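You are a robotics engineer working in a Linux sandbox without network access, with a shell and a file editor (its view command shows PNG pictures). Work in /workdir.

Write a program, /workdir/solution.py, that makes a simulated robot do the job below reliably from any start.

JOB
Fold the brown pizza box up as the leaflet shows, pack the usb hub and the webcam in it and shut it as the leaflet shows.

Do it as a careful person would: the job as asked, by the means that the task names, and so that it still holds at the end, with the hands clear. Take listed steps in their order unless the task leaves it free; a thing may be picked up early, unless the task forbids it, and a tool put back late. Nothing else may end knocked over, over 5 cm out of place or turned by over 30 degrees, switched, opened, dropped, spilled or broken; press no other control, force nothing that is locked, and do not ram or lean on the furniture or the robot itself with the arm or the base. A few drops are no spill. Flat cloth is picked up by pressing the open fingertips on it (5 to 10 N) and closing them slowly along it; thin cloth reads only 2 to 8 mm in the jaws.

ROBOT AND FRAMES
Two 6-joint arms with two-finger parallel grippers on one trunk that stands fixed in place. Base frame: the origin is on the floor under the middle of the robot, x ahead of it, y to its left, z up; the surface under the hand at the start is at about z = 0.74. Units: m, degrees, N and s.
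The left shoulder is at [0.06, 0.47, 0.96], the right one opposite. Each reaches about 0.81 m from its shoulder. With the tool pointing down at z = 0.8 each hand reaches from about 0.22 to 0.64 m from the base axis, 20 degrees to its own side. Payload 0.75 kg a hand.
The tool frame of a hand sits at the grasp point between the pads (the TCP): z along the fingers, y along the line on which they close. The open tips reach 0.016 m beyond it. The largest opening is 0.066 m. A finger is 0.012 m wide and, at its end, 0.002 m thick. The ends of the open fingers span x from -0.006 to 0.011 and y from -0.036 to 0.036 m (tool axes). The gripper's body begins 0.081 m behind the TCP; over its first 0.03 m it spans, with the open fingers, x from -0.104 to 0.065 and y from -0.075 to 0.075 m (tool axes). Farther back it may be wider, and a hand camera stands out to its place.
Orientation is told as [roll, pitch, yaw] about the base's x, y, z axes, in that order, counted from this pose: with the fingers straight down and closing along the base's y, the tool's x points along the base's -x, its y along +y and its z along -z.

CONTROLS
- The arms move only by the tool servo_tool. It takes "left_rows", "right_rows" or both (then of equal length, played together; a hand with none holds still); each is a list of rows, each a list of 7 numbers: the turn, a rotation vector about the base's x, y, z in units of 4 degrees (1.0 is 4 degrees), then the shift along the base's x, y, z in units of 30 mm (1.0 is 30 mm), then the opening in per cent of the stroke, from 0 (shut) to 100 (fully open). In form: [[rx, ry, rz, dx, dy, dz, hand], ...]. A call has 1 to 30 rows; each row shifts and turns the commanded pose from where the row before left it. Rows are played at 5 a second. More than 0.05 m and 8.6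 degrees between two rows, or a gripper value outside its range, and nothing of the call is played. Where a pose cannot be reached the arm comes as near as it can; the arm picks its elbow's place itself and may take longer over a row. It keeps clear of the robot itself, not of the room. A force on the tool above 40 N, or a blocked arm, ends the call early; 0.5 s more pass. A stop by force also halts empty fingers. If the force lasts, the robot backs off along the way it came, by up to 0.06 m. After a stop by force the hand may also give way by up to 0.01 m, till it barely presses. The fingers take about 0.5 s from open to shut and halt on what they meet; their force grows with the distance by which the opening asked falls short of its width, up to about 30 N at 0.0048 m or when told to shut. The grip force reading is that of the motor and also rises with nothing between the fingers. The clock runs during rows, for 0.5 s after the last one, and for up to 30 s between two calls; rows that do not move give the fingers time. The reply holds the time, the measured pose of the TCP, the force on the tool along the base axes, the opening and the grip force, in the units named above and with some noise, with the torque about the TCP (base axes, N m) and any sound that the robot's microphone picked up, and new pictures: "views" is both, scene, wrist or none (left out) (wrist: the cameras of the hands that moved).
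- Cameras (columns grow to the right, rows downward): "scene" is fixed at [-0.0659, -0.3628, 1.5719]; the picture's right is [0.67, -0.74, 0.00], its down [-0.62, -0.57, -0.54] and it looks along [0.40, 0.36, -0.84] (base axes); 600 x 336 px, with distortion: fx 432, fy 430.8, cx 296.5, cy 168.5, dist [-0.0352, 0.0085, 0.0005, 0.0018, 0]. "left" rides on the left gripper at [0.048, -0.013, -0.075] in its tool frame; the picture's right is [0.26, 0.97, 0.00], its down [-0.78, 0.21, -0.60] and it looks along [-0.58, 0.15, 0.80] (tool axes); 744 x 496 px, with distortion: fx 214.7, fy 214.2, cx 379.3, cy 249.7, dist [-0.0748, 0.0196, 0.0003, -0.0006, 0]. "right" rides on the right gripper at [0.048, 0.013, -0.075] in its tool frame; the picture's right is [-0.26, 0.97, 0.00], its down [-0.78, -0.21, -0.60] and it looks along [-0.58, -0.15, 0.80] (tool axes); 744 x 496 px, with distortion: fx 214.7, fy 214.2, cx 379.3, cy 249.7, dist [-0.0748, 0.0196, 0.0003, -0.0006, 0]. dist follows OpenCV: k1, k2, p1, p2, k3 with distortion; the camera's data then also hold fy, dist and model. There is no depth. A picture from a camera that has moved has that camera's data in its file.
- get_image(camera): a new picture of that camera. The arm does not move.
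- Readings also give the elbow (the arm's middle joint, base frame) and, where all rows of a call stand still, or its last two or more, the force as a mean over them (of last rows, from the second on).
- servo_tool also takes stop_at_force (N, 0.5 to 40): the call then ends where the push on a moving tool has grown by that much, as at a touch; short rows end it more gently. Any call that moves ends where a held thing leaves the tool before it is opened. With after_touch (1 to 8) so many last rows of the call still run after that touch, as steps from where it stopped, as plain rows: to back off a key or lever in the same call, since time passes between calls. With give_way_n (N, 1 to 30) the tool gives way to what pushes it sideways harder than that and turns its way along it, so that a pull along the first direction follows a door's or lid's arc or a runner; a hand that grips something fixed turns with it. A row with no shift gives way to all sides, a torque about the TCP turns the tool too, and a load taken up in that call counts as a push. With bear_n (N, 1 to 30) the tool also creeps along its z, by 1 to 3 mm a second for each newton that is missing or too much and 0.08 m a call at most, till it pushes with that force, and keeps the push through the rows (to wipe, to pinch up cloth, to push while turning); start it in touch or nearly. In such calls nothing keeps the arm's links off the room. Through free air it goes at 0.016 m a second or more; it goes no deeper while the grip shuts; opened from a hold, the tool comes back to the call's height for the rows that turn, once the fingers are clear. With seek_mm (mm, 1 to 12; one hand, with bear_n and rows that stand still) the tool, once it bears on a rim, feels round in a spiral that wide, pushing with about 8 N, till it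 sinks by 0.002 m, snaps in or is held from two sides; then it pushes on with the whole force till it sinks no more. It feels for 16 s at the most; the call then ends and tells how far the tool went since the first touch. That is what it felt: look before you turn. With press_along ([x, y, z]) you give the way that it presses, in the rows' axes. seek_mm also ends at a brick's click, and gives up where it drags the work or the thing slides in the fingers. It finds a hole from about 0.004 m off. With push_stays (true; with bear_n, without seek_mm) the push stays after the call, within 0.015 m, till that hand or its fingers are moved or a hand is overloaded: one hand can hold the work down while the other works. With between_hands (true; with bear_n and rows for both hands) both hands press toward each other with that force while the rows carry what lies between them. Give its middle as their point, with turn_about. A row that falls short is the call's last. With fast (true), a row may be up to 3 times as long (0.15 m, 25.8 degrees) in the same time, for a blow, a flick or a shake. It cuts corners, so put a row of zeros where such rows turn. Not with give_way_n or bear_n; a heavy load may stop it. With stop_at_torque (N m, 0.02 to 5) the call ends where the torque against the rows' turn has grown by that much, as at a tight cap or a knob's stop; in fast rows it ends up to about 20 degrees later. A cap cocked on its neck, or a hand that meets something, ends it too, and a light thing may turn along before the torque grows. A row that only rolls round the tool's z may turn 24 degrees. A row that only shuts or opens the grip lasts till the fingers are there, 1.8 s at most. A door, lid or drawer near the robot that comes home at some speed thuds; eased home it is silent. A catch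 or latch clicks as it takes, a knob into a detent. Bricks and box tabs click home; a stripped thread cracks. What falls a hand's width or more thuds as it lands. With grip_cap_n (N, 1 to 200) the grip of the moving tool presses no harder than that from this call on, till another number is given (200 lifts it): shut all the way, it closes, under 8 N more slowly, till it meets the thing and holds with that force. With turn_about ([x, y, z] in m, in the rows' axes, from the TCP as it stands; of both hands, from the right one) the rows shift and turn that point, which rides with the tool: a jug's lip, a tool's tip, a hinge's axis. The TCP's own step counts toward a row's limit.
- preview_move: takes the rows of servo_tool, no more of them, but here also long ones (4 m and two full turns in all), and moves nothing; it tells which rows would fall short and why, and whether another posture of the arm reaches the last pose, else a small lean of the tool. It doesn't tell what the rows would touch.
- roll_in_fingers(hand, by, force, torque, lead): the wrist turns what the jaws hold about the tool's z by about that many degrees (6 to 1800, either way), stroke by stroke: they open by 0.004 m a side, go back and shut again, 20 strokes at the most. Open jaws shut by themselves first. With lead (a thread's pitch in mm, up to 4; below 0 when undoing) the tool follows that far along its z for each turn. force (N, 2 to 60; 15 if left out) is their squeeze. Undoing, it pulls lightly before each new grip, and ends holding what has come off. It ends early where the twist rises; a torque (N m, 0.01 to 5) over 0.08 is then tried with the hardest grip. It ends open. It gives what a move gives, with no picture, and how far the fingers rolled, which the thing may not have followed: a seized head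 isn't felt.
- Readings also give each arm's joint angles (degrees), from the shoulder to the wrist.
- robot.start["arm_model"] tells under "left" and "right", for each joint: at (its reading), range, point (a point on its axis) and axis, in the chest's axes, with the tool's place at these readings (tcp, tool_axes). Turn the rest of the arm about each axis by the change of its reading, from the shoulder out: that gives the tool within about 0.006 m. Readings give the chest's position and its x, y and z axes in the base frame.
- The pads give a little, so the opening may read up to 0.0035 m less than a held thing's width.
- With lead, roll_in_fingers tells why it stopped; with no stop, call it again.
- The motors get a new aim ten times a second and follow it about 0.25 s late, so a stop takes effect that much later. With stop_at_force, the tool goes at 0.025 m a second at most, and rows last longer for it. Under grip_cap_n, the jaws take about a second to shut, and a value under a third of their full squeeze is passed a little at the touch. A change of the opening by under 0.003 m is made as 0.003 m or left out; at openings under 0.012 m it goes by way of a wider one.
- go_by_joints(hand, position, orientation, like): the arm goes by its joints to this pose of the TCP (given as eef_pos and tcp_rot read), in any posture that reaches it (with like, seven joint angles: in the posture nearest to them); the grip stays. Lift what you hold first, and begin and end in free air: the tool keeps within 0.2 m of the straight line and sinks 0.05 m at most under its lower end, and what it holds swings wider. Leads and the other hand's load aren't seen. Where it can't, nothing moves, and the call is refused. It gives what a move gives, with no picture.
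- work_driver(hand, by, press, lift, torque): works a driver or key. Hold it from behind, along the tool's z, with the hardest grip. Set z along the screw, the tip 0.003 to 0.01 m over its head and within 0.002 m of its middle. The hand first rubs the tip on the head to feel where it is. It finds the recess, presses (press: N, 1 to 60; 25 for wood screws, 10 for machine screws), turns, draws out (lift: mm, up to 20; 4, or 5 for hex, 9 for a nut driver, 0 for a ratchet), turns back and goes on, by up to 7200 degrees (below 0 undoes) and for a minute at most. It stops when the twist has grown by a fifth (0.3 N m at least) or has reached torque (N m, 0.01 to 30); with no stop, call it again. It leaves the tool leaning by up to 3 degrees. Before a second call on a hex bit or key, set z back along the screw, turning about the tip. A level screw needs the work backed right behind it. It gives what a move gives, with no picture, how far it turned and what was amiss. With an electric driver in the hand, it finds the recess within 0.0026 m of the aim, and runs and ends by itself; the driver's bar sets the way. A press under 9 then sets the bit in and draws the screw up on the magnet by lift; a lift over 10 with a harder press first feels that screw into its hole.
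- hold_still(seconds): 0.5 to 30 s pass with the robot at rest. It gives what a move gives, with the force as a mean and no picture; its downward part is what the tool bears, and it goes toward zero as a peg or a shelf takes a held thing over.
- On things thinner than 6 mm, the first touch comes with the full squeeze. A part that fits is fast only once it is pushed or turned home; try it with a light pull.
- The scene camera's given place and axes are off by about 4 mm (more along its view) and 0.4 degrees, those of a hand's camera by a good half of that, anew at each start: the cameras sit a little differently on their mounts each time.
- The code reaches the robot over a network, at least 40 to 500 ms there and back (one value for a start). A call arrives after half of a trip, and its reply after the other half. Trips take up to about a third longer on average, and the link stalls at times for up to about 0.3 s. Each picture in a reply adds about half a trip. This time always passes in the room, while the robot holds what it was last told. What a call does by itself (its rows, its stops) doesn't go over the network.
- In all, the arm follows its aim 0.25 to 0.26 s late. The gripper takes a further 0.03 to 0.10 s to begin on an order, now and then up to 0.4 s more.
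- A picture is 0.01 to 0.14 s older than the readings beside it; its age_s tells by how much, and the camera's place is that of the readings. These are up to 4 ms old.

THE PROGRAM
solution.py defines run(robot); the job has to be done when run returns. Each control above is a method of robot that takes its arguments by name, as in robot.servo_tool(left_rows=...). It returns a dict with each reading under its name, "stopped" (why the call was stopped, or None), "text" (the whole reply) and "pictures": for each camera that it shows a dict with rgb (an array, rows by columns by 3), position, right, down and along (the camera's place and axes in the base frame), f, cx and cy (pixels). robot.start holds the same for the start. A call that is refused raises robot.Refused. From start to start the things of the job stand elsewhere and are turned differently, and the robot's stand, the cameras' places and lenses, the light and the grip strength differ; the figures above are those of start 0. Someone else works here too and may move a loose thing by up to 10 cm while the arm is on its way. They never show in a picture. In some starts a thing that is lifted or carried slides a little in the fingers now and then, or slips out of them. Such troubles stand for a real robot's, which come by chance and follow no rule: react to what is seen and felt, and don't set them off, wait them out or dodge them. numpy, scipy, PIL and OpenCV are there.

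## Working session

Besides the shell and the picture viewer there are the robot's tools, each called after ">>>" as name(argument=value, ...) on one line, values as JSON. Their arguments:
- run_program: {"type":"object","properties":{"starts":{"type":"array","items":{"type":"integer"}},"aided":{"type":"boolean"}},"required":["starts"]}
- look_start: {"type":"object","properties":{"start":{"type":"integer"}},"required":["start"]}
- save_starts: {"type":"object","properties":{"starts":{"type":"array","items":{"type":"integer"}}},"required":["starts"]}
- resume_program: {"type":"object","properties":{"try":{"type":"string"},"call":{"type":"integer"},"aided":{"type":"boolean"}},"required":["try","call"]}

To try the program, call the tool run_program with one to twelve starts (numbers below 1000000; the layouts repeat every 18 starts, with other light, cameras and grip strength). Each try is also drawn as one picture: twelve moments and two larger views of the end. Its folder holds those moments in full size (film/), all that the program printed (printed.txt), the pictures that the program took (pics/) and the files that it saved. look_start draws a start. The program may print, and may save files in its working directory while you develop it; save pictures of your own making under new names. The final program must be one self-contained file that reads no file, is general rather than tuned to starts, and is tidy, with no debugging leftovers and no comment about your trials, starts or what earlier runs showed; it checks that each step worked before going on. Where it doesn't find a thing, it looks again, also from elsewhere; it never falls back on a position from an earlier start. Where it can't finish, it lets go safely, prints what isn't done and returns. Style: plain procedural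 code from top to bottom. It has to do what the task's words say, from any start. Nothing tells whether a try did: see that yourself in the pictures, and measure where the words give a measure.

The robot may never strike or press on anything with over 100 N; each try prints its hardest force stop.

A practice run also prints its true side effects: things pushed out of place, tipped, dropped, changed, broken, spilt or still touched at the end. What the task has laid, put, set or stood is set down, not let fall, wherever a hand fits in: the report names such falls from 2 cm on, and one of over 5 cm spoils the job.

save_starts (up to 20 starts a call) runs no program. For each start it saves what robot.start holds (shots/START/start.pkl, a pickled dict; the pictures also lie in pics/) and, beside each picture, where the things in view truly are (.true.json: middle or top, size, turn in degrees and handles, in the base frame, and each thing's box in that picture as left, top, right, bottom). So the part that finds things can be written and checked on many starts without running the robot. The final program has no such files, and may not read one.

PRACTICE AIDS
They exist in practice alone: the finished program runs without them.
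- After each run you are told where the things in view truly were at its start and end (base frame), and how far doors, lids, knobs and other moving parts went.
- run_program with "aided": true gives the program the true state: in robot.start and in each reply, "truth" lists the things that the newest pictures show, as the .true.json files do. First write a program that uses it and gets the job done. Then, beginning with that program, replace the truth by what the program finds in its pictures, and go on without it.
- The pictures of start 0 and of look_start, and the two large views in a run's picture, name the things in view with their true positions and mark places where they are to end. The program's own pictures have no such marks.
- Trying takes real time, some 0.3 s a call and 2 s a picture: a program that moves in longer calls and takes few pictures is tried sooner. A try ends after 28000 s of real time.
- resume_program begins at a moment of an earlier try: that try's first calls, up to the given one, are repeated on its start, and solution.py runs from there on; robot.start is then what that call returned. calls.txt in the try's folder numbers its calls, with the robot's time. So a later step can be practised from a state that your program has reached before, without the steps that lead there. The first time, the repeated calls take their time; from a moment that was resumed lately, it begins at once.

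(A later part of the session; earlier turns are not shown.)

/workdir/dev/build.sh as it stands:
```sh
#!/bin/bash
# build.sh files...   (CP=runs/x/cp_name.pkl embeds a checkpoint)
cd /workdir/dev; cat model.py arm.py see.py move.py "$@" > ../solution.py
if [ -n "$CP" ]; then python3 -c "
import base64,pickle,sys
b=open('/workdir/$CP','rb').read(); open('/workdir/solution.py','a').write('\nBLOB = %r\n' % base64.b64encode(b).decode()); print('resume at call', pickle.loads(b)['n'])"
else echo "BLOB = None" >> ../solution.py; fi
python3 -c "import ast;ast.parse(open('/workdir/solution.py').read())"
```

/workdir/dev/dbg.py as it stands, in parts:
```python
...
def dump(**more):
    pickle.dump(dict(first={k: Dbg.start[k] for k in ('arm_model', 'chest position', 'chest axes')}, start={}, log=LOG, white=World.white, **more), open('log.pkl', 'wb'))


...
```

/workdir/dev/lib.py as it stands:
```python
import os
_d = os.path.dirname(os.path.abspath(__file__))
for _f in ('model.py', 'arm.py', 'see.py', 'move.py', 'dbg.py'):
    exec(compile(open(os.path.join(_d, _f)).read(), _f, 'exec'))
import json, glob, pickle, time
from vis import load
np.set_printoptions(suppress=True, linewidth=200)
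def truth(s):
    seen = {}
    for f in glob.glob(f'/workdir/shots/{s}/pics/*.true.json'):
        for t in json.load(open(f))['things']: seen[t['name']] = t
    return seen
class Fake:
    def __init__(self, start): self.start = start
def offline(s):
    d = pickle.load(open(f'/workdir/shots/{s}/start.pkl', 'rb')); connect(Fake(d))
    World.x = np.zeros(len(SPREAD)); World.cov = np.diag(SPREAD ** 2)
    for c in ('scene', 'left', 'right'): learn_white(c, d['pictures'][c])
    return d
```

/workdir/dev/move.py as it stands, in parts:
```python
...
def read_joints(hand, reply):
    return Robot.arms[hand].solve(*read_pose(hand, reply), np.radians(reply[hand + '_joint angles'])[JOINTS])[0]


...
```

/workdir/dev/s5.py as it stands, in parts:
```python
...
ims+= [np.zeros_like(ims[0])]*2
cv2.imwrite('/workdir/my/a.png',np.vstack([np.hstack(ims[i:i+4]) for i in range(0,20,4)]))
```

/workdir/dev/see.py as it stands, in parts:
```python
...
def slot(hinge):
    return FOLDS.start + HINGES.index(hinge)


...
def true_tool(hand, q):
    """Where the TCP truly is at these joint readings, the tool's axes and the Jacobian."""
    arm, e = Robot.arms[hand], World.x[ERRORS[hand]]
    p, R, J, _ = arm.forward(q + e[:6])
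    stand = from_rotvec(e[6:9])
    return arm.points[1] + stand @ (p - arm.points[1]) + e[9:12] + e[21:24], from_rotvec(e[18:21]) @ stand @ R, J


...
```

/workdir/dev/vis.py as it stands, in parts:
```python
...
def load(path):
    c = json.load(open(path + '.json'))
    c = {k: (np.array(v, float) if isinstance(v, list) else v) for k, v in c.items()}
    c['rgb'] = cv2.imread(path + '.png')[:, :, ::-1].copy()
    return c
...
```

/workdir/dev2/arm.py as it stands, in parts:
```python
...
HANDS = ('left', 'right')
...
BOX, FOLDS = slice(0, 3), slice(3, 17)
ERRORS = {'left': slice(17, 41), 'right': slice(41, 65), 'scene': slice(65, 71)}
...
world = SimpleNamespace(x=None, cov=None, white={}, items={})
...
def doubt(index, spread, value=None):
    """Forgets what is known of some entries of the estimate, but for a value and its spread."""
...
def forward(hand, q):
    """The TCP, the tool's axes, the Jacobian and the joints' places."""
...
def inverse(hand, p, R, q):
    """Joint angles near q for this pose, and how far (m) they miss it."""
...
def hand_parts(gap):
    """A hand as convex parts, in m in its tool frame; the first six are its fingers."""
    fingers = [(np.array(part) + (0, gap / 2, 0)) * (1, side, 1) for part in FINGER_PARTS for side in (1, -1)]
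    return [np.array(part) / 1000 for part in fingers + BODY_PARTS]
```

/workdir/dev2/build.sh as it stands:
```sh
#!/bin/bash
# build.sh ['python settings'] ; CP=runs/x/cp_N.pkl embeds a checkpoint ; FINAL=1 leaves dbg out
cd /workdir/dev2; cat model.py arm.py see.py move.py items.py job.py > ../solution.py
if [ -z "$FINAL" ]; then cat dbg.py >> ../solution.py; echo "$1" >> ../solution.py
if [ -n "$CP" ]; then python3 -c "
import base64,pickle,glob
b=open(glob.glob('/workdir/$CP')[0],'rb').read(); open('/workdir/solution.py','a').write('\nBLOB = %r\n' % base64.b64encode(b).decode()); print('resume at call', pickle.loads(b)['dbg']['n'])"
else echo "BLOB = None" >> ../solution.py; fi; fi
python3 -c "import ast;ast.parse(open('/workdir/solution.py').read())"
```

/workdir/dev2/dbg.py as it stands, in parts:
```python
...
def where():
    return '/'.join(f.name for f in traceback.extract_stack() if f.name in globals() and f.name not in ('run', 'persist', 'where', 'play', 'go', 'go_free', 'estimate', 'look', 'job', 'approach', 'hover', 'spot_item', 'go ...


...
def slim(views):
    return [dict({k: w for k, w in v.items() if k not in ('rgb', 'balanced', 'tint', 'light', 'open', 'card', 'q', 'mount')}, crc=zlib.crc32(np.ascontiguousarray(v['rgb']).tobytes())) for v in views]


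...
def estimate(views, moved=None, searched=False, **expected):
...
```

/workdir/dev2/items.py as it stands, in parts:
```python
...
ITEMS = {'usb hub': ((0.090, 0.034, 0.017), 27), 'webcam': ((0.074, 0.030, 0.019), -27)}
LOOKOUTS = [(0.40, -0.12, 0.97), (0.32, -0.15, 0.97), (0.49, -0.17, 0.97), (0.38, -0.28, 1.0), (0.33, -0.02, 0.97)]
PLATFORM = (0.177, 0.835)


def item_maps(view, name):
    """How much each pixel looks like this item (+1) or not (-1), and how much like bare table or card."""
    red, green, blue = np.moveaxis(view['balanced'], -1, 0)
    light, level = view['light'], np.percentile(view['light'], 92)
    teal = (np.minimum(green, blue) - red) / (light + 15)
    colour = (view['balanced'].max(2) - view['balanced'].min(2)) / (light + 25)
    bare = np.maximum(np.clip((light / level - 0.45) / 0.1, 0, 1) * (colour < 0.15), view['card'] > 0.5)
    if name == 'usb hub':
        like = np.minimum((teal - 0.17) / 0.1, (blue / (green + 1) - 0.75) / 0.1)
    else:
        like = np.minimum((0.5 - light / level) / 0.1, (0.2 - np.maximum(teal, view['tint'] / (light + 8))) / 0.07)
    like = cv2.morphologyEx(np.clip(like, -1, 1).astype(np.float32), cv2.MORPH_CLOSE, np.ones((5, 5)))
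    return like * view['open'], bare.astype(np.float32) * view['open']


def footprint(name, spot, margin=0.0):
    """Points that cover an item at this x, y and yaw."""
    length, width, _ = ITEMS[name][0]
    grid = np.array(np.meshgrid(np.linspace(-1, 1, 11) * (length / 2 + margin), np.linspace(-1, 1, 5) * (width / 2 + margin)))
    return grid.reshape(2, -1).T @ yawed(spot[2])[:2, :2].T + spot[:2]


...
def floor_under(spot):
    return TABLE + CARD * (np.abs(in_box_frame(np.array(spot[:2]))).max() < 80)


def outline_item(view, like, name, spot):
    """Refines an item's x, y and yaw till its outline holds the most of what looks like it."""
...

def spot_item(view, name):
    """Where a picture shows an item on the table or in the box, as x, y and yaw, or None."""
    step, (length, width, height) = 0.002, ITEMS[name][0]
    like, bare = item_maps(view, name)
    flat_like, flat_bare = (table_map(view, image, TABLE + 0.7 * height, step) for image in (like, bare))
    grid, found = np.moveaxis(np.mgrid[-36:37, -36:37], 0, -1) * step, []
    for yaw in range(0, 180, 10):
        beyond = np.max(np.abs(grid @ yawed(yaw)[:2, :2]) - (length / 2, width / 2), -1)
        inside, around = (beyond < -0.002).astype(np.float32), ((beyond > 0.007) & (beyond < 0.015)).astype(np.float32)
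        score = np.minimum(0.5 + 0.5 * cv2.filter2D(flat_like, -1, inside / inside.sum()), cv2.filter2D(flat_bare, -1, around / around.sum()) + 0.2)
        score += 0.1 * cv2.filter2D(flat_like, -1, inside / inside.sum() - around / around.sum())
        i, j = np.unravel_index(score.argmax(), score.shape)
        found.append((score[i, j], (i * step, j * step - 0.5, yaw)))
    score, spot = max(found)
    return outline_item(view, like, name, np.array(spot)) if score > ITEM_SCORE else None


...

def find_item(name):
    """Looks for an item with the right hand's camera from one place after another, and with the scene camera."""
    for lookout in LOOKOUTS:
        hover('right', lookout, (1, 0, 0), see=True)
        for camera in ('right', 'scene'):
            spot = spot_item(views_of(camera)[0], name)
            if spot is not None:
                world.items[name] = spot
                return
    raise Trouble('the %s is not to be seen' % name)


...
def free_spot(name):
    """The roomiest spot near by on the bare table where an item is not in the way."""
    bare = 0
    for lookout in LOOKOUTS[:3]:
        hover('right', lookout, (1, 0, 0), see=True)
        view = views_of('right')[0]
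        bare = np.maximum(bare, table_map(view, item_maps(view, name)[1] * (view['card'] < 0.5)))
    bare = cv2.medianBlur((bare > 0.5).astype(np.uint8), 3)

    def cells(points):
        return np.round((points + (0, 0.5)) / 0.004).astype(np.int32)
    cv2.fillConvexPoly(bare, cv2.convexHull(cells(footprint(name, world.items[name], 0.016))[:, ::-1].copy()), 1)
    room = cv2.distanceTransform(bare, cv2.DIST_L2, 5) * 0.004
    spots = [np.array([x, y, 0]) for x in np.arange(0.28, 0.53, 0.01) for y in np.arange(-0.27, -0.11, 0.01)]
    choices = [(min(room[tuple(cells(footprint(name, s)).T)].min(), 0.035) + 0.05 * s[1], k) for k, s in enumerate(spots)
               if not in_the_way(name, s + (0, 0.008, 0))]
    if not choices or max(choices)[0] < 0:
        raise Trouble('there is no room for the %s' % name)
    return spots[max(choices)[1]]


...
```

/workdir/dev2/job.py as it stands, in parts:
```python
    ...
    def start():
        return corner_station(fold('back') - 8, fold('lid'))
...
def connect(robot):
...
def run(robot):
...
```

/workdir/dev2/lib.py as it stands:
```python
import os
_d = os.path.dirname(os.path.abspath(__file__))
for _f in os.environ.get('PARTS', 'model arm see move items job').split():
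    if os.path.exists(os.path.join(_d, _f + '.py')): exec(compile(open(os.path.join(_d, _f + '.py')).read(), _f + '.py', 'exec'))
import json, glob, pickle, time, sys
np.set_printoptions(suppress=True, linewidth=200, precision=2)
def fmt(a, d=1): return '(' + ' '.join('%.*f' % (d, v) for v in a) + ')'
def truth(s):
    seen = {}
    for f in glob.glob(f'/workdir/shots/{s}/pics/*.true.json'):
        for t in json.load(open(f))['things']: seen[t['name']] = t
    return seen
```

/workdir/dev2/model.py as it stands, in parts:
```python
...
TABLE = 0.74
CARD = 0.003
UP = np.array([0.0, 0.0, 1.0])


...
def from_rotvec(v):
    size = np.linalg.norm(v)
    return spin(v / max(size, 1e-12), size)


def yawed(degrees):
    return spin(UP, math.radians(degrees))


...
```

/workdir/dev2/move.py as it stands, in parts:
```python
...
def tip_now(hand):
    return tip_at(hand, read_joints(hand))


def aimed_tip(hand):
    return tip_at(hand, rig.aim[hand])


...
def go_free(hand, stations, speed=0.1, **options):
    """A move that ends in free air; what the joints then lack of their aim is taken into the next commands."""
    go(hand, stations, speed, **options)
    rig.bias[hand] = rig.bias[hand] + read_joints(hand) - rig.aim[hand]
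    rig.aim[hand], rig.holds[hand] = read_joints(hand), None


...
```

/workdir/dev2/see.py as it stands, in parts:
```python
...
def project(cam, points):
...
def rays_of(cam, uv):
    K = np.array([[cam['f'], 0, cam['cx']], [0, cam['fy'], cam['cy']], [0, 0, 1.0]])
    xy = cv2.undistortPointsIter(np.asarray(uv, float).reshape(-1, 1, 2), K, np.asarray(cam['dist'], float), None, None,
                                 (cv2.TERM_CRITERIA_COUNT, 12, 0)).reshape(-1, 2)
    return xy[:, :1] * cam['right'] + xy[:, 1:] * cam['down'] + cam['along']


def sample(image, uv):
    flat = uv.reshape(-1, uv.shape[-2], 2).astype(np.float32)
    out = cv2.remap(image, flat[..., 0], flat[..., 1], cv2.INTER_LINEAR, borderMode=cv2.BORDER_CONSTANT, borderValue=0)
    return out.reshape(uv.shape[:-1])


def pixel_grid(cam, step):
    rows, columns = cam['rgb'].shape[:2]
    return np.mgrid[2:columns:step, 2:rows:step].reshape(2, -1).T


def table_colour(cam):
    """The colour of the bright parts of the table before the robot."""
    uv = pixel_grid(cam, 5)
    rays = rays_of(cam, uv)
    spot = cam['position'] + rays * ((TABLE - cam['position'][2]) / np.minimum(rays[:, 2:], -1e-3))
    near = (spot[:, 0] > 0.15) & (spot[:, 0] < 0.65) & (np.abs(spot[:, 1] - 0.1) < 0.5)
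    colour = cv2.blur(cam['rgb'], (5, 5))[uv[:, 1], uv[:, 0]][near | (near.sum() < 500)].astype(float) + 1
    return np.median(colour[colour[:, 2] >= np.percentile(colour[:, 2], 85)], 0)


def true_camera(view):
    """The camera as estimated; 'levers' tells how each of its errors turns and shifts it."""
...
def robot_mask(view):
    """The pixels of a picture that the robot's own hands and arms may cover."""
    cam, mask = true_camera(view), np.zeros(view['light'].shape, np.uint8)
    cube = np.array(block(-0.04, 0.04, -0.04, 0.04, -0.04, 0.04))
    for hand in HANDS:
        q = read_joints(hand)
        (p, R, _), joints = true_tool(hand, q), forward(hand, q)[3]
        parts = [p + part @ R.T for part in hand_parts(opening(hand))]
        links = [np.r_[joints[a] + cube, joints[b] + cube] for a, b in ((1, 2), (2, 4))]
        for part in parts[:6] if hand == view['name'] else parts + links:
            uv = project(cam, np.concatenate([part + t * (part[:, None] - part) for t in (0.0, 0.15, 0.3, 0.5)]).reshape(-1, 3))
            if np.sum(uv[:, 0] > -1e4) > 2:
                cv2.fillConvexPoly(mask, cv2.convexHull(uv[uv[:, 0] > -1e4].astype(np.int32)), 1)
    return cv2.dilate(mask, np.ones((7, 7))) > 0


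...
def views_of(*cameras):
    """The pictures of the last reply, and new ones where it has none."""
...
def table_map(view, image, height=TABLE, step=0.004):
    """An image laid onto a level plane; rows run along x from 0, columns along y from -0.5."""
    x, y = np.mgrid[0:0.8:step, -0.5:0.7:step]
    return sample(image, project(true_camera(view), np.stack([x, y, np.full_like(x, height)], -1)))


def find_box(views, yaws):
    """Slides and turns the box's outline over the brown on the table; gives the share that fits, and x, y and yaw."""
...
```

```bash
cd /workdir/dev2; cat > /tmp/t3.py <<'E'
import sys; sys.path.insert(0,'/workdir/dev2')
import lib; from lib import *
class F:
    def __init__(s,d): s.start=d
def one(s):
    d=pickle.load(open(f'/workdir/shots/{s}/start.pkl','rb')); connect(F(d)); T=truth(s); b=T['brown pizza box']; bt=np.array([*b['centre'][:2],b['yaw']])
    world.x[:2]=0.35,0.1
    share,spot=find_box(views_of(*ERRORS),range(-30,36,3))
    doubt(BOX,(0.02,0.02,4),spot); estimate(views_of('scene'))
    for h in HANDS: estimate(views_of(h),searched=True)
    estimate(views_of(*ERRORS))
    pickle.dump((world.x,world.cov,world.white),open(f'/tmp/st_{s}.pkl','wb'))
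    return np.hstack([table_map(views_of(c)[0],views_of(c)[0]['balanced'][...,k],TABLE+.013,0.002)[60:370,20:330,None] for c in ('right',) for k in (0,)]) is None
from multiprocessing import Pool
Pool(2).map(one,range(18))
E
time python3 /tmp/t3.py
cat > /tmp/t4.py <<'E'
import sys; sys.path.insert(0,'/workdir/dev2')
import lib; from lib import *
class F:
    def __init__(s,d): s.start=d
ims=[]
for s in map(int,sys.argv[1:]):
    d=pickle.load(open(f'/workdir/shots/{s}/start.pkl','rb')); connect(F(d)); world.x,world.cov,world.white=pickle.load(open(f'/tmp/st_{s}.pkl','rb'))
    v=views_of('right')[0]
    ims.append(np.dstack([table_map(v,np.ascontiguousarray(v['balanced'][...,k]),TABLE+.013,0.002)[50:380,0:330] for k in (2,1,0)])[::-1,::-1].clip(0,255).astype(np.uint8).copy())
    cv2.putText(ims[-1],str(s),(5,20),0,.7,(0,0,255),2)
cv2.imwrite('/workdir/my/a.png',np.vstack([np.hstack(ims[i:i+4]) for i in range(0,len(ims),4)]))
E
python3 /tmp/t4.py 0 1 3 5 6 9 10 12 13 14 16 17
```

```text
real	0m41.485s
user	1m18.298s
sys	0m2.364s
```

View /workdir/my/a.png

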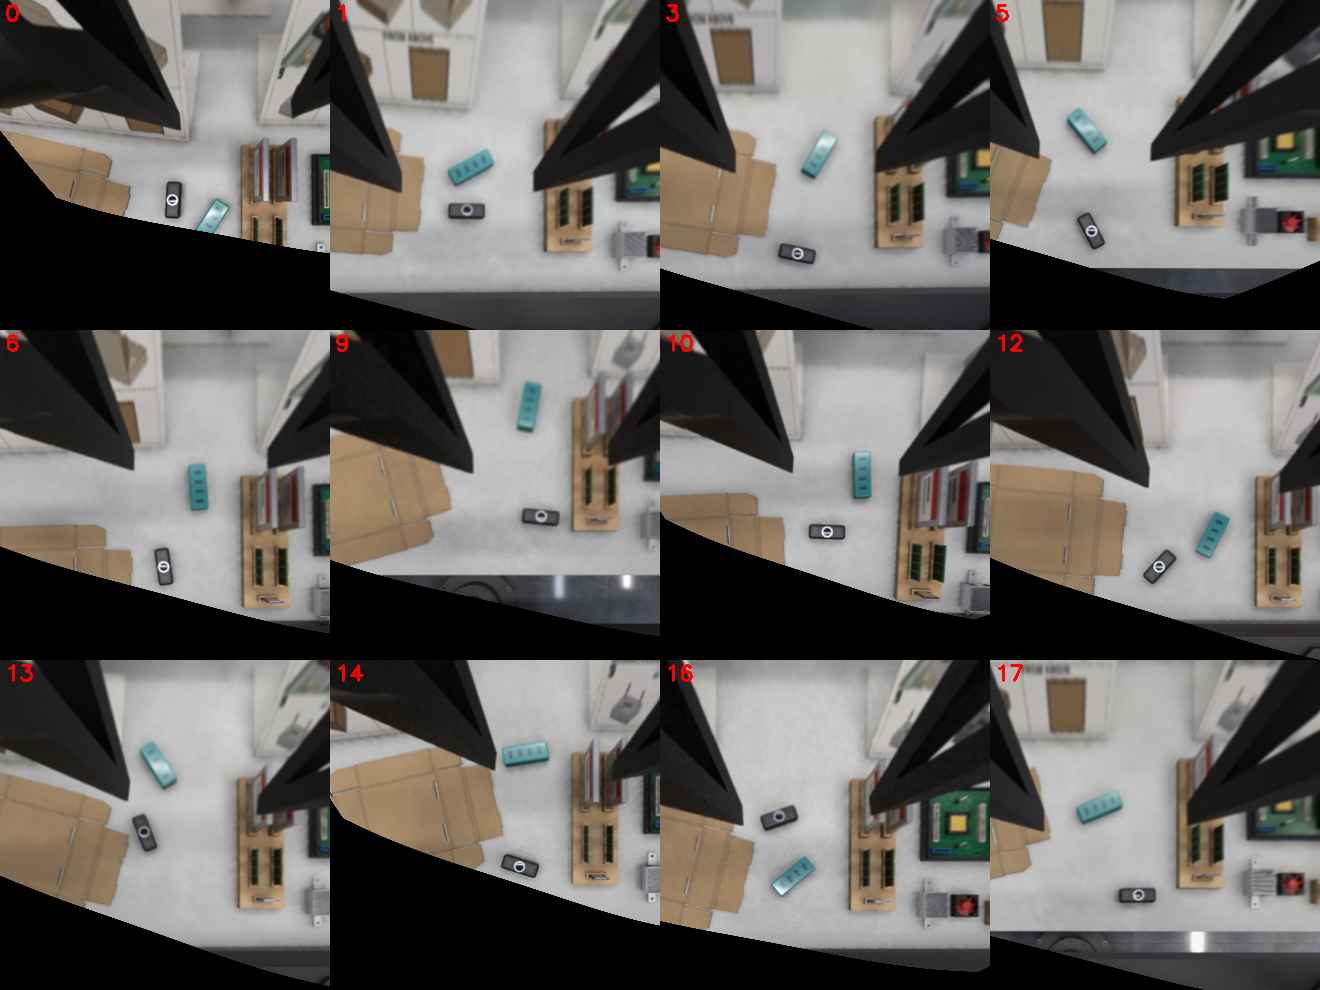

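```bash
cd /workdir/dev2; python3 - <<'E'
s=open('items.py').read()
a=s.index('def spot_item'); b=s.index('def find_item')
s=s[:a]+'''def best_match(view, name, like, bare):
    """The score, and the x, y and yaw, of the patch that is most like an item: its colour, bare around it, and the webcam's ring."""
    step, (length, width, height) = 0.002, ITEMS[name][0]
    like, bare, light = (table_map(view, image, TABLE + 0.75 * height, step)[60:380, :450] for image in (like, bare, view['light']))
    grid, found = np.moveaxis(np.mgrid[-32:33, -32:33], 0, -1) * step, []
    lens = np.linalg.norm(grid, axis=2) < (0.014 if name == 'webcam' else 0)

    def mean(image, where):
        return cv2.filter2D(image, -1, where.astype(np.float32) / max(where.sum(), 1), borderType=cv2.BORDER_CONSTANT)
    ring = mean(cv2.dilate(light, np.ones((3, 3))), lens)
    for yaw in range(0, 180, 12):
        beyond = np.max(np.abs(grid @ yawed(yaw)[:2, :2]) - (length / 2, width / 2), -1)
        body, around = (beyond < -0.003) & ~lens, (beyond > 0.007) & (beyond < 0.015)
        filled = 0.5 + 0.5 * mean(like, body)
        score = np.minimum(filled, mean(bare, around) + 0.25) + 0.1 * (filled - mean(like, around) - 2)
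        if lens.any():
            score -= np.clip(1.4 - ring / (mean(light, body) + 5), 0, 1)
        i, j = np.unravel_index(score.argmax(), score.shape)
        found.append((score[i, j], ((i + 60) * step, j * step - 0.5, yaw)))
    return max(found)


def spot_item(view, name):
    """Where a picture shows an item on the table or in the box, as x, y and yaw, or None."""
    like, bare = item_maps(view, name)
    score, spot = best_match(view, name, like, bare)
    return outline_item(view, like, name, np.array(spot)) if score > 0.78 else None


'''+s[b:]
open('items.py','w').write(s)
E
cat > /tmp/t5.py <<'E'
import sys; sys.path.insert(0,'/workdir/dev2')
import lib; from lib import *
class F:
    def __init__(s,d): s.start=d
def one(s):
    d=pickle.load(open(f'/workdir/shots/{s}/start.pkl','rb')); connect(F(d)); world.x,world.cov,world.white=pickle.load(open(f'/tmp/st_{s}.pkl','rb')); T=truth(s); o='%2d'%s; t0=time.time()
    for n in ITEMS:
        for c in ('right','scene'):
            v=views_of(c)[0]; like,bare=item_maps(v,n); sc,sp=best_match(v,n,like,bare); t=T[n]
            sp=outline_item(v,like,n,np.array(sp))
            # runner-up
            uv=project(true_camera(v),np.array([[*t['centre']]]))[0]; l2=like.copy(); cv2.circle(l2,tuple(int(a) for a in uv),50 if c=='right' else 25,-1,-1)
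            o+=' %s %.2f(%.2f)%-14s'%(n[0]+c[0],sc,best_match(v,n,l2,bare)[0],fmt((*(sp[:2]-t['centre'][:2])*1000,(sp[2]-t['yaw']+90)%180-90),0))
    return o+' %.0fs'%(time.time()-t0)
from multiprocessing import Pool
print('\n'.join(Pool(2).map(one,range(18))))
E
python3 /tmp/t5.py
```

```text
 0 ur 0.56(0.42)(1 1 0)        us 1.00(0.41)(3 2 2)        wr 0.75(0.75)(21 -297 4)    ws 1.00(0.46)(3 2 5)        32s
 1 ur 1.00(0.48)(2 -1 2)       us 0.82(0.42)(2 -4 1)       wr 0.82(0.57)(-1 -1 -2)     ws 0.58(0.58)(267 -404 26)  32s
 2 ur 0.79(0.43)(2 -1 1)       us 1.00(0.42)(1 -2 -1)      wr 0.90(0.61)(-0 -1 2)      ws 0.98(0.57)(-2 -0 1)      28s
 3 ur 0.72(0.53)(9 -2 2)       us 0.94(0.41)(5 -3 2)       wr 0.79(0.60)(6 -1 2)       ws 0.99(0.53)(3 -3 1)       31s
 4 ur 0.94(0.41)(13 -1 -1)     us 0.63(0.42)(9 -3 -5)      wr 0.98(0.57)(10 1 -3)      ws 0.47(0.47)(73 -261 14)   28s
 5 ur 0.83(0.48)(3 2 -2)       us 0.61(0.42)(-2 2 -6)      wr 0.80(0.62)(4 5 1)        ws 0.93(0.66)(1 2 4)        31s
 6 ur 1.00(0.41)(-0 -1 0)      us 0.99(0.41)(2 -1 -3)      wr 0.61(0.61)(91 -324 -7)   ws 0.95(0.70)(2 -1 -9)      28s
 7 ur 0.74(0.43)(4 0 0)        us 0.99(0.41)(2 -1 -0)      wr 0.98(0.60)(3 1 -2)       ws 0.97(0.61)(3 -1 2)       32s
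 8 ur 0.96(0.41)(1 -3 -1)      us 0.99(0.42)(0 -5 0)       wr 0.92(0.67)(-2 -5 0)      ws 1.00(0.47)(-3 -4 2)      30s
 9 ur 1.00(0.41)(6 -3 0)       us 0.41(0.42)(-135 -64 -10) wr 0.83(0.56)(2 -2 2)       ws 0.98(0.56)(3 -4 2)       23s
10 ur 0.98(0.41)(14 -4 -3)     us 0.45(0.42)(-9 -6 -5)     wr 0.70(0.70)(31 -314 72)   ws 0.92(0.61)(-14 -3 -3)    21s
11 ur 0.68(0.41)(7 1 -0)       us 0.97(0.41)(8 2 -0)       wr 0.68(0.61)(7 5 -3)       ws 0.68(0.50)(3 -3 3)       26s
12 ur 1.00(0.41)(0 -1 -1)      us 1.00(0.41)(0 -2 -1)      wr 0.70(0.52)(1 -2 -2)      ws 0.98(0.42)(-1 -0 -2)     28s
13 ur 0.73(0.40)(6 6 -1)       us 0.40(0.40)(164 266 4)    wr 0.99(0.62)(5 6 2)        ws 0.85(0.49)(8 3 -3)       25s
14 ur 0.93(0.41)(5 -1 1)       us 0.65(0.42)(7 -5 6)       wr 0.84(0.62)(4 -2 1)       ws 0.97(0.44)(2 -2 -3)      21s
15 ur 1.00(0.47)(6 2 -2)       us 0.59(0.48)(13 7 13)      wr 0.97(0.69)(5 1 -0)       ws 0.81(0.76)(5 2 16)       26s
16 ur 0.87(0.42)(3 2 -0)       us 0.99(0.41)(5 -0 0)       wr 0.96(0.69)(3 -0 -2)      ws 0.98(0.44)(2 0 5)        26s
17 ur 0.98(0.47)(-3 1 -0)      us 0.96(0.41)(-1 -2 -2)     wr 0.93(0.60)(-1 4 2)       ws 0.72(0.72)(216 -248 -81) 26s
```

```bash
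cd /workdir/dev2; python3 - <<'E'
s=open('items.py').read()
a=s.index('def item_maps'); b=s.index('def footprint')
s=s[:a]+'''def shade(view):
    """How light each pixel is, as a share of the brightest surfaces in its picture."""
    return view['light'] / np.percentile(view['light'], 92)


def likeness(view, name):
    """How much each pixel has this item's colour (+1) or not (-1): teal for the hub, dark grey for the webcam."""
    red, green, blue = np.moveaxis(view['balanced'], -1, 0)
    teal = (np.minimum(green, blue) - red) / (view['light'] + 15)
    if name == 'usb hub':
        like = np.minimum((teal - 0.11) / 0.07, (blue / (green + 1) - 0.75) / 0.1)
    else:
        like = np.minimum((0.58 - shade(view)) / 0.12, (0.18 - np.maximum(teal, view['tint'] / (view['light'] + 8))) / 0.07)
    return cv2.morphologyEx(np.clip(like, -1, 1).astype(np.float32), cv2.MORPH_CLOSE, np.ones((5, 5))) * view['open']


'''+s[b:]
a=s.index('def best_match'); b=s.index('def find_item')
s=s[:a]+'''def has_ring(view, spot):
    """Whether a dark thing at this spot is lighter in its middle, as the webcam is round its lens."""
    top = np.c_[footprint('webcam', spot, -0.005), np.full(55, floor_under(spot) + ITEMS['webcam'][0][2])]
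    light = sample(view['light'], project(true_camera(view), top))
    middle = np.linalg.norm(top[:, :2] - spot[:2], axis=1) < 0.016
    return np.percentile(light[middle], 80) > 1.15 * np.median(light[~middle]) + 6


def spot_item(view, name):
    """Where a picture shows an item on the table or in the box, as x, y and yaw, or None."""
    step, (length, width, height), like, found = 0.002, ITEMS[name][0], likeness(view, name), []
    flat = (table_map(view, like, TABLE + 0.6 * height, step) > 0.2).astype(np.uint8)
    flat = cv2.morphologyEx(cv2.morphologyEx(flat, cv2.MORPH_CLOSE, np.ones((4, 4))), cv2.MORPH_OPEN, np.ones((4, 4)))
    for patch in cv2.findContours(flat, cv2.RETR_LIST, cv2.CHAIN_APPROX_NONE)[0]:
        corners = cv2.boxPoints(cv2.minAreaRect(patch))[:, ::-1] * step - (0, 0.5)
        short, long = sorted(np.diff(corners[:3], axis=0), key=np.linalg.norm)
        size = np.array([np.linalg.norm(long) / length, np.linalg.norm(short) / width])
        spot = np.array([*corners.mean(0), math.degrees(math.atan2(long[1], long[0]))])
        filled = cv2.contourArea(patch) * step ** 2 / max(size.prod() * length * width, 1e-9)
        if 0.8 < size[0] < 1.35 and 0.7 < size[1] < 1.8 and filled > 0.65 and 0.16 < spot[0] < 0.72 and abs(spot[1]) < 0.42:
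            spot = outline_item(view, like, name, spot)
            if name == 'usb hub' or has_ring(view, spot):
                found.append((np.abs(size - 1).sum() - 2 * filled, *spot))
    return np.array(min(found)[1:]) if found else None


'''+s[b:]
s=s.replace("item_maps(view, name)[1] * (view['card'] < 0.5)))","((shade(view) > 0.6) & (np.ptp(view['balanced'], axis=2) < 0.15 * view['light'])) * view['open']))")
open('items.py','w').write(s)
E
cat > /tmp/t5.py <<'E'
import sys; sys.path.insert(0,'/workdir/dev2')
import lib; from lib import *
class F:
    def __init__(s,d): s.start=d
def one(s):
    d=pickle.load(open(f'/workdir/shots/{s}/start.pkl','rb')); connect(F(d)); world.x,world.cov,world.white=pickle.load(open(f'/tmp/st_{s}.pkl','rb')); T=truth(s); o='%2d'%s; t0=time.time()
    for n in ITEMS:
        for c in ('right','scene','left'):
            v=views_of(c)[0]; sp=spot_item(v,n); t=T[n]
            o+=' %s %-13s'%(n[0]+c[0],'-' if sp is None else fmt((*(sp[:2]-t['centre'][:2])*1000,(sp[2]-t['yaw']+90)%180-90),0))
    return o+' %.0fs'%(time.time()-t0)
from multiprocessing import Pool
print('\n'.join(Pool(2).map(one,range(18))))
E
python3 /tmp/t5.py
```

```text
 0 ur (1 1 -0)      us (3 2 1)       ul (2 3 1)       wr (2 -1 -0)     ws (3 1 4)       wl (3 5 1)       2s
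 1 ur (1 -1 1)      us (1 -3 1)      ul (0 1 -0)      wr (-1 -0 2)     ws -             wl -             1s
 2 ur (1 -0 0)      us (1 -1 -1)     ul (-0 -2 -1)    wr (-1 -1 1)     ws (-2 0 1)      wl -             1s
 3 ur (8 -1 1)      us (6 -2 1)      ul -             wr (5 -1 1)      ws (3 1 2)       wl -             1s
 4 ur (12 -1 -1)    us -             ul -             wr (8 1 -2)      ws -             wl -             1s
 5 ur (2 2 -2)      us -             ul (3 2 -1)      wr (4 5 0)       ws (0 3 0)       wl -             1s
 6 ur (-1 -1 0)     us (2 -1 -1)     ul -             wr (-1 -2 0)     ws (-1 -0 -6)    wl -             1s
 7 ur (3 0 0)       us (3 -1 -0)     ul -             wr (2 1 -0)      ws (1 -1 1)      wl (2 6 0)       1s
 8 ur (-0 -3 -0)    us (0 -5 -0)     ul -             wr (-2 -4 0)     ws (-3 -3 1)     wl (-2 0 -0)     1s
 9 ur (5 -3 -0)     us -             ul -             wr (1 -2 1)      ws (1 -4 5)      wl -             1s
10 ur (13 -4 -3)    us -             ul -             wr (14 0 -1)     ws (-16 1 3)     wl (14 2 1)      1s
11 ur (7 1 0)       us (7 2 0)       ul (8 2 -0)      wr -             ws -             wl -             1s
12 ur (-0 -1 -0)    us (0 -2 -1)     ul (-1 -0 -1)    wr (-0 -1 -2)    ws (-2 0 -1)     wl (-2 3 -1)     1s
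13 ur (5 6 -1)      us -             ul -             wr (4 5 0)       ws (7 3 -2)      wl (4 9 0)       1s
14 ur (5 -0 0)      us -             ul -             wr (4 -2 1)      ws (1 -2 1)      wl (2 2 -0)      1s
15 ur (6 2 -1)      us -             ul -             wr (5 2 6)       ws (6 2 12)      wl -             1s
16 ur (3 2 -0)      us (4 0 -0)      ul -             wr (3 1 1)       ws (3 1 4)       wl (1 4 -0)      1s
17 ur (-3 2 -1)     us (-1 -0 -1)    ul (-1 -0 -2)    wr (-2 7 1)      ws -             wl -             1s
```

```bash
cd /workdir/dev2; python3 - <<'E'
s=open('see.py').read()
s=s.replace('''    """The pixels of a picture that the robot's own hands and arms may cover."""
    cam, mask = true_camera(view), np.zeros(view['light'].shape, np.uint8)
''','''    """The pixels of a picture that the robot's own hands, arms and platform may cover."""
    cam, (rows, columns) = true_camera(view), view['light'].shape
    platform = (on_plane(cam, pixel_grid(cam, 4), PLATFORM[1])[:, 0] < PLATFORM[0]) & (cam['position'][2] > PLATFORM[1])
    mask = cv2.resize(platform.reshape(-1, len(range(2, rows, 4))).T.astype(np.uint8), (columns, rows))
''')
s=s.replace('''def table_colour(cam):''','''def on_plane(cam, uv, height):
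    """Where the rays through these pixels come down to a height."""
    rays = rays_of(cam, uv)
    return cam['position'] + rays * ((height - cam['position'][2]) / np.minimum(rays[:, 2:], -1e-3))


def table_colour(cam):''')
s=s.replace('''    rays = rays_of(cam, uv)
    spot = cam['position'] + rays * ((TABLE - cam['position'][2]) / np.minimum(rays[:, 2:], -1e-3))
''','''    spot = on_plane(cam, uv, TABLE)
''')
open('see.py','w').write(s)
s=open('items.py').read()
s=s.replace("PLATFORM = (0.177, 0.835)\n","")
open('items.py','w').write(s)
s=open('model.py').read()
s=s.replace("CARD = 0.003\n","CARD = 0.003\nPLATFORM = (0.177, 0.835)  # x and z of the upper edge of the platform that the robot stands on\n")
open('model.py','w').write(s)
E
cat > dry.py <<'E'
"""kinematic smoke test: python3 dry.py starts..."""
import sys; sys.path.insert(0,'/workdir/dev2')
import lib; from lib import *
import traceback
from scipy.spatial import cKDTree
def where(): return '/'.join(f.name for f in traceback.extract_stack() if f.filename in('job.py','items.py','move.py') and f.name not in('run','persist','play','go','go_free','go_both'))[-60:]
def cloud(h,q,g):
    p,R,_=true_tool(h,q); pts=[]
    for part in hand_parts(g):
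        pts.append(np.concatenate([part+t*(part[:,None]-part) for t in (0,.25,.5)]).reshape(-1,3))
    return p+np.unique(np.concatenate(pts).round(3),axis=0)@R.T
class Fake:
    class Refused(Exception): pass
    def __init__(s,d,T):
        s.start=d; s.r={k:v for k,v in d.items() if k!='pictures'}; s.n=s.pics=s.rows=0; s.T=T; s.worst={}; s.q={}; s.width=None
    def note(s,k,v):
        if k not in s.worst or v<s.worst[k][0]: s.worst[k]=(v,where())
    def servo_tool(s,views='none',**kw):
        s.n+=1; s.pics+=views!='none'
        for h in HANDS:
            if h not in s.q: s.q[h]=read_joints(h)
        n=max(len(kw.get(h+'_rows',[])) for h in HANDS); s.rows+=n; assert 0<n<=30
        for i in range(n):
            for h in HANDS:
                if h+'_rows' not in kw: continue
                row=np.array(kw[h+'_rows'][i]); p,R=forward(h,s.q[h])[:2]
                s.q[h],miss=inverse(h,p+row[3:6]*.03,from_rotvec(np.radians(row[:3]*4))@R,s.q[h]); s.note('miss',-miss*1000)
                s.r[h+'_gripper_width']=max(row[6]*.00066,s.width if h=='right' and s.width else 0)
                s.note(h[0]+'q4',np.degrees(s.q[h][4]))
                if h=='left': s.note('lq1',np.degrees(s.q[h][1]))
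            if i%3==0 or i==n-1:
                c={h:cloud(h,s.q[h],s.r[h+'_gripper_width']*1000) for h in HANDS}
                s.note('hands',cKDTree(c['left']).query(c['right'])[0].min()*1000)
                a=np.r_[c['left'],c['right']]
                s.note('platf',np.max(a[:,::2]-PLATFORM,axis=1).min()*1000)
                s.note('-xmax',-a[:,0].max()*1000); s.note('zmin',(a[:,2].min()-TABLE)*1000)
        for h in HANDS:
            p,R=forward(h,s.q[h])[:2]; s.r[h+'_eef_pos']=p; s.r[h+'_tcp_rot']=Rotation.from_matrix(R@np.diag([-1.,1,-1])).as_euler('xyz',degrees=True)
            s.r[h+'_joint angles']=np.insert(np.degrees(s.q[h]),2,0); s.r[h+'_contact_force']=[0,0,20]
        if kw.get('grip_cap_n')==200: s.width=None
        if kw.get('grip_cap_n') in(15,20): s.width=.03; s.r['right_gripper_width']=.03
        return dict(s.r,stopped=None,text='')
    def hold_still(s,seconds): s.rows+=5*seconds; s.n+=1; return dict(s.r,stopped=None,text='')
def one(s):
    d=pickle.load(open(f'/workdir/shots/{s}/start.pkl','rb')); T=truth(s); b=T['brown pizza box']; G=vars(lib)
    keep=dict(G); fake=Fake(d,T); items={n:np.array([*T[n]['centre'][:2],T[n]['yaw']]) for n in ITEMS}; out=[]
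    def look(*c,moved=None,**e):
        if moved is not None: world.x[BOX]=moved
        for h,a in e.items(): world.x[slot(h)]=a
        return [None]
    def let_go():
        tip,R=tip_now('right'); items[min(items,key=lambda n:n!=G['_name'])]=np.array([*tip[:2],np.degrees(np.arctan2(R[1,0],R[0,0]))]); keep['let_go']()
    def bring(name,goal,there):
        G['_name']=name; out.append('%s->%s'%(name[0],fmt(goal()*(1000,1000,1),0))); keep['bring'](name,goal,there)
    def back_off():
        out.append('\n   TROUBLE %s @%s'%(sys.exc_info()[1],'/'.join(f.name for f in traceback.extract_tb(sys.exc_info()[2])))); raise SystemExit
    def free_spot(name):
        return np.array([.3 if name=='webcam' else .45,-.2,0])
    G.update(look=look,views_of=lambda*c:[None],seat_camera=lambda v:0,estimate=lambda*a,**k:(1,100),find_box=lambda*a:(1,(*b['centre'][:2],b['yaw'])),
             spot_item=lambda v,n:items[n].copy(),let_go=let_go,bring=bring,back_off=back_off,free_spot=free_spot,print=lambda*a:0)
    try: run(fake)
    except SystemExit: pass
    except Exception: out.append(traceback.format_exc()[-700:])
    G.update(keep)
    o='%d calls %d pics %d time %d %s'%(s,fake.n,fake.pics,fake.rows/5+fake.n*.6,' '.join(out))
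    lim=dict(miss=-2,lq4=12,rq4=12,lq1=-29,hands=12,platf=8,zmin=-6); lim['-xmax']=-(490)
    return o+''.join('\n   %s %.0f %s'%(k,*v) for k,v in fake.worst.items() if v[0]<lim[k] or len(sys.argv)==2)
from multiprocessing import Pool
print('\n'.join(Pool(2).map(one,map(int,sys.argv[1:]))))
E
time python3 dry.py 12
```

```text
12 calls 22 pics 10 time 62 
   TROUBLE the blank is not under the fingers @persist/raise_sides/hold_down
   miss -0 raise_sides/stand_up/overbend_side
   rq4 18 raise_sides/slide
   hands 29 survey/hover/approach
   platf 48 raise_sides/slide
   -xmax -571 raise_sides/stand_up/start_fold/aim_at/approach
   zmin -23 raise_sides/slide
   lq4 31 raise_sides/stand_up/start_fold/pry
   lq1 -20 raise_sides/park/hover/approach
real	0m3.128s
user	0m2.877s
sys	0m0.203s
```

```bash
cd /workdir/dev2; sed -i 's/print=lambda\*a:0)/print=lambda*a:0,STIFFNESS=STIFFNESS*1e6,FRICTION=FRICTION*0)/' dry.py; time python3 dry.py 12
```

```text
12 calls 112 pics 40 time 311 u->(382 42 90) ^^^^^^^^^^^^^^^^^^^^^^^^^^^^^^^^^^^^^^^^^^^^
  File "/workdir/dev2/dry.py", line 54, in bring
    G['_name']=name; out.append('%s->%s'%(name[0],fmt(goal()*(1000,1000,1),0))); keep['bring'](name,goal,there)
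                                                                                 ~~~~~~~~~~~~~^^^^^^^^^^^^^^^^^
  File "items.py", line 154, in bring
    hold = pick(name, goal())
  File "items.py", line 127, in pick
    go_free('right', [dict(shift=UP * max(0, TABLE + 0.085 - aimed_tip('right')[0][2]))] * (steady == 0)
                     ~~~~~~~~~~~~~~~~~~~~~~~~~~~~~~~~~~~~~~~~~~~~~~~~~~~~~~~~~~~~~~~~~~~~^~~~~~~~~~~~~~~
TypeError: can't multiply sequence by non-int of type 'numpy.bool'

   miss -0 raise_sides/stand_up/overbend_side
   rq4 20 tuck_front_ears/tuck_ear
   hands 10 tuck_front_ears/tuck_ear
   platf 15 raise_sides/stand_up/lift_side
   -xmax -568 raise_sides/stand_up/start_fold/aim_at/approach
   zmin -2 raise_sides/stand_up/start_fold/pry
   lq4 23 tuck_back_ears/tuck_ear
   lq1 -20 pack/park/hover/approach
real	0m14.907s
user	0m14.719s
sys	0m0.253s
```

```bash
cd /workdir/dev2; python3 - <<'E'
s=open('items.py').read()
s=s.replace('''        go_free('right', [dict(shift=UP * max(0, TABLE + 0.085 - aimed_tip('right')[0][2]))] * (steady == 0)
                + [dict(station, shift=UP * (0.035 if steady else 0.085), swing=True, grip=width + 24)], see=True)
''','''        above = UP * (0.035 if steady else 0.085)
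        rise = UP * max(0, TABLE + above[2] - aimed_tip('right')[0][2])
        go_free('right', [dict(shift=rise), dict(station, shift=above, swing=True, grip=width + 24)], see=True)
''')
open('items.py','w').write(s)
E
sed -i "s/s.note('-xmax',-a\[:,0\].max()\*1000)/s.note('leaf',(.485+.25*(a[:,2]-TABLE)-a[:,0]+(a[:,2]>TABLE+.27)).min()*1000)/; s/; lim\['-xmax'\]=-(490)/; lim['leaf']=0/" dry.py; time python3 dry.py 12
```

```text
12 calls 173 pics 61 time 518 u->(382 42 90) w->(328 42 90)
   miss -0 pack/bring
   rq4 20 tuck_front_ears/tuck_ear
   hands 10 tuck_front_ears/tuck_ear
   platf 15 raise_sides/stand_up/lift_side
   leaf -96 fold_wings_and_flap/pinch_over
   zmin -2 raise_sides/stand_up/start_fold/pry
   lq4 23 tuck_back_ears/tuck_ear
   lq1 -20 pack/park/hover/approach
real	0m26.100s
user	0m26.039s
sys	0m0.215s
```

```bash
cd /workdir/dev2; python3 - <<'E'
from lib import *
T=truth(0)
for n,t in T.items():
    if not n.startswith('brown'): print(n,{k:v for k,v in t.items() if k not in('name','box')})
E
grep -n -i "leaf" ../dev/dry.py ../dev/*.py | head -20
```

```text
usb hub {'centre': [0.315, -0.263, 0.748], 'size': [0.09, 0.034, 0.017], 'yaw': 147.0, 'tilt': 0, 'foot_top_z': [0.74, 0.757]}
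webcam {'centre': [0.358, -0.188, 0.749], 'size': [0.074, 0.03, 0.019], 'yaw': -3.0, 'tilt': 0, 'foot_top_z': [0.74, 0.759]}
hard disk {'centre': [0.405, -0.392, 0.789], 'size': [0.01, 0.1, 0.07], 'yaw': -90.0, 'tilt': 0, 'foot_top_z': [0.754, 0.824]}
memory module {'centre': [0.288, -0.392, 0.769], 'size': [0.004, 0.07, 0.03], 'yaw': -90.0, 'tilt': 0, 'foot_top_z': [0.754, 0.784]}
slotted holder {'centre': [0.337, -0.37, 0.754], 'size': [0.09, 0.265, 0.028], 'yaw': -90.0, 'tilt': 0, 'foot_top_z': [0.74, 0.768]}
wireless card {'centre': [0.225, -0.37, 0.77], 'size': [0.03, 0.004, 0.032], 'yaw': -90.0, 'tilt': 0, 'foot_top_z': [0.754, 0.786]}
../dev/dry.py:26:    worst={}; fingers=bool(os.environ.get('F')); verbose=False; q={}; leaf=0.505; trail=[]
../dev/dry.py:41:            if k.any(): note('leaflet',((Dry.leaf+(al[k,2]-TABLE)*0.727-al[k,0])*0.81).min(),h[0]+tp)
../dev/dry.py:26:    worst={}; fingers=bool(os.environ.get('F')); verbose=False; q={}; leaf=0.505; trail=[]
../dev/dry.py:41:            if k.any(): note('leaflet',((Dry.leaf+(al[k,2]-TABLE)*0.727-al[k,0])*0.81).min(),h[0]+tp)
../dev/lay.py:12:        col={'usb hub':(160,160,0),'webcam':(0,0,0),'leaflet':(0,160,0)}.get(n,(0,0,255))
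../dev/s2.py:15:    w=dict(leaf=9,plat=9,box=9,fing=9,hands=9,bend=999,lim=999,step=0); q=None
../dev/s2.py:27:        w['leaf']=min(w['leaf'],((0.505+(al[k,2]-TABLE)*0.727-al[k,0])*0.81).min())
../dev/s6.py:9:    w=dict(leaf=9,plat=9,box=9,fing=9,hands=9,bend=999,lim=999,step=0,up=99); q=None
../dev/s6.py:20:        w['leaf']=min(w['leaf'],((0.505+(al[k,2]-TABLE)*0.727-al[k,0])*0.81).min())
```

```bash
cd /workdir/dev2; sed -i "s/(.485+.25\*(a\[:,2\]-TABLE)/(.505+.727*(a[:,2]-TABLE)/; s/lim\['leaf'\]=0/lim['leaf']=10/" dry.py; time python3 dry.py $(seq 0 17)
```

```text
0 calls 177 pics 63 time 526 u->(382 42 90) w->(328 42 90)
   hands 10 tuck_front_ears/tuck_ear
1 calls 193 pics 71 time 561 u->(450 -200 0) w->(300 -200 0) u->(382 42 90) w->(328 42 90)
   hands 10 tuck_front_ears/tuck_ear
2 calls 193 pics 71 time 551 u->(450 -200 0) w->(300 -200 0) u->(382 42 90) w->(328 42 90)
   hands 10 tuck_front_ears/tuck_ear
   leaf -0 make_room/bring/pick
3 calls 185 pics 67 time 544 w->(300 -200 0) u->(382 42 90) w->(328 42 90)
   hands 10 tuck_front_ears/tuck_ear
4 calls 173 pics 61 time 514 u->(382 42 90) w->(328 42 90)
   hands 10 tuck_front_ears/tuck_ear
   leaf -74 pack/bring/pick
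5 calls 193 pics 71 time 556 w->(300 -200 0) u->(450 -200 0) u->(382 42 90) w->(328 42 90)
   hands 10 tuck_front_ears/tuck_ear
   leaf -13 make_room/bring/pick
6 calls 185 pics 67 time 539 w->(300 -200 0) u->(382 42 90) w->(328 42 90)
   hands 10 tuck_front_ears/tuck_ear
7 calls 193 pics 71 time 559 u->(450 -200 0) w->(300 -200 0) u->(382 42 90) w->(328 42 90)
   hands 10 tuck_front_ears/tuck_ear
8 calls 173 pics 61 time 517 u->(382 42 90) w->(328 42 90)
   hands 10 tuck_front_ears/tuck_ear
   leaf -0 pack/bring/pick
9 calls 177 pics 63 time 527 u->(382 42 90) w->(328 42 90)
   hands 10 tuck_front_ears/tuck_ear
   leaf -108 pack/bring/pick
10 calls 185 pics 67 time 542 w->(300 -200 0) u->(382 42 90) w->(328 42 90)
   hands 10 tuck_front_ears/tuck_ear
11 calls 177 pics 63 time 525 u->(382 42 90) w->(328 42 90)
   hands 10 tuck_front_ears/tuck_ear
   leaf -63 pack/bring/pick
12 calls 173 pics 61 time 518 u->(382 42 90) w->(328 42 90)
   hands 10 tuck_front_ears/tuck_ear
13 calls 185 pics 67 time 538 w->(300 -200 0) u->(382 42 90) w->(328 42 90)
   hands 10 tuck_front_ears/tuck_ear
   leaf -58 pack/bring/pick
14 calls 177 pics 63 time 527 u->(382 42 90) w->(328 42 90)
   hands 10 tuck_front_ears/tuck_ear
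   leaf -93 pack/bring/pick
15 calls 181 pics 65 time 537 w->(300 -200 0) u->(382 42 90) w->(328 42 90)
   hands 10 tuck_front_ears/tuck_ear
   leaf -72 pack/bring/pick
16 calls 193 pics 71 time 564 u->(450 -200 0) w->(300 -200 0) u->(382 42 90) w->(328 42 90)
   hands 10 tuck_front_ears/tuck_ear
17 calls 193 pics 71 time 562 w->(300 -200 0) u->(450 -200 0) u->(382 42 90) w->(328 42 90)
   hands 10 tuck_front_ears/tuck_ear
   leaf 3 make_room/bring/pick
real	3m31.432s
user	6m47.623s
sys	0m0.569s
```

```bash
cd /workdir/dev2; ./build.sh 'VERBOSE=1; STOP_AT_TROUBLE=True'
```

```text
(no output)
```

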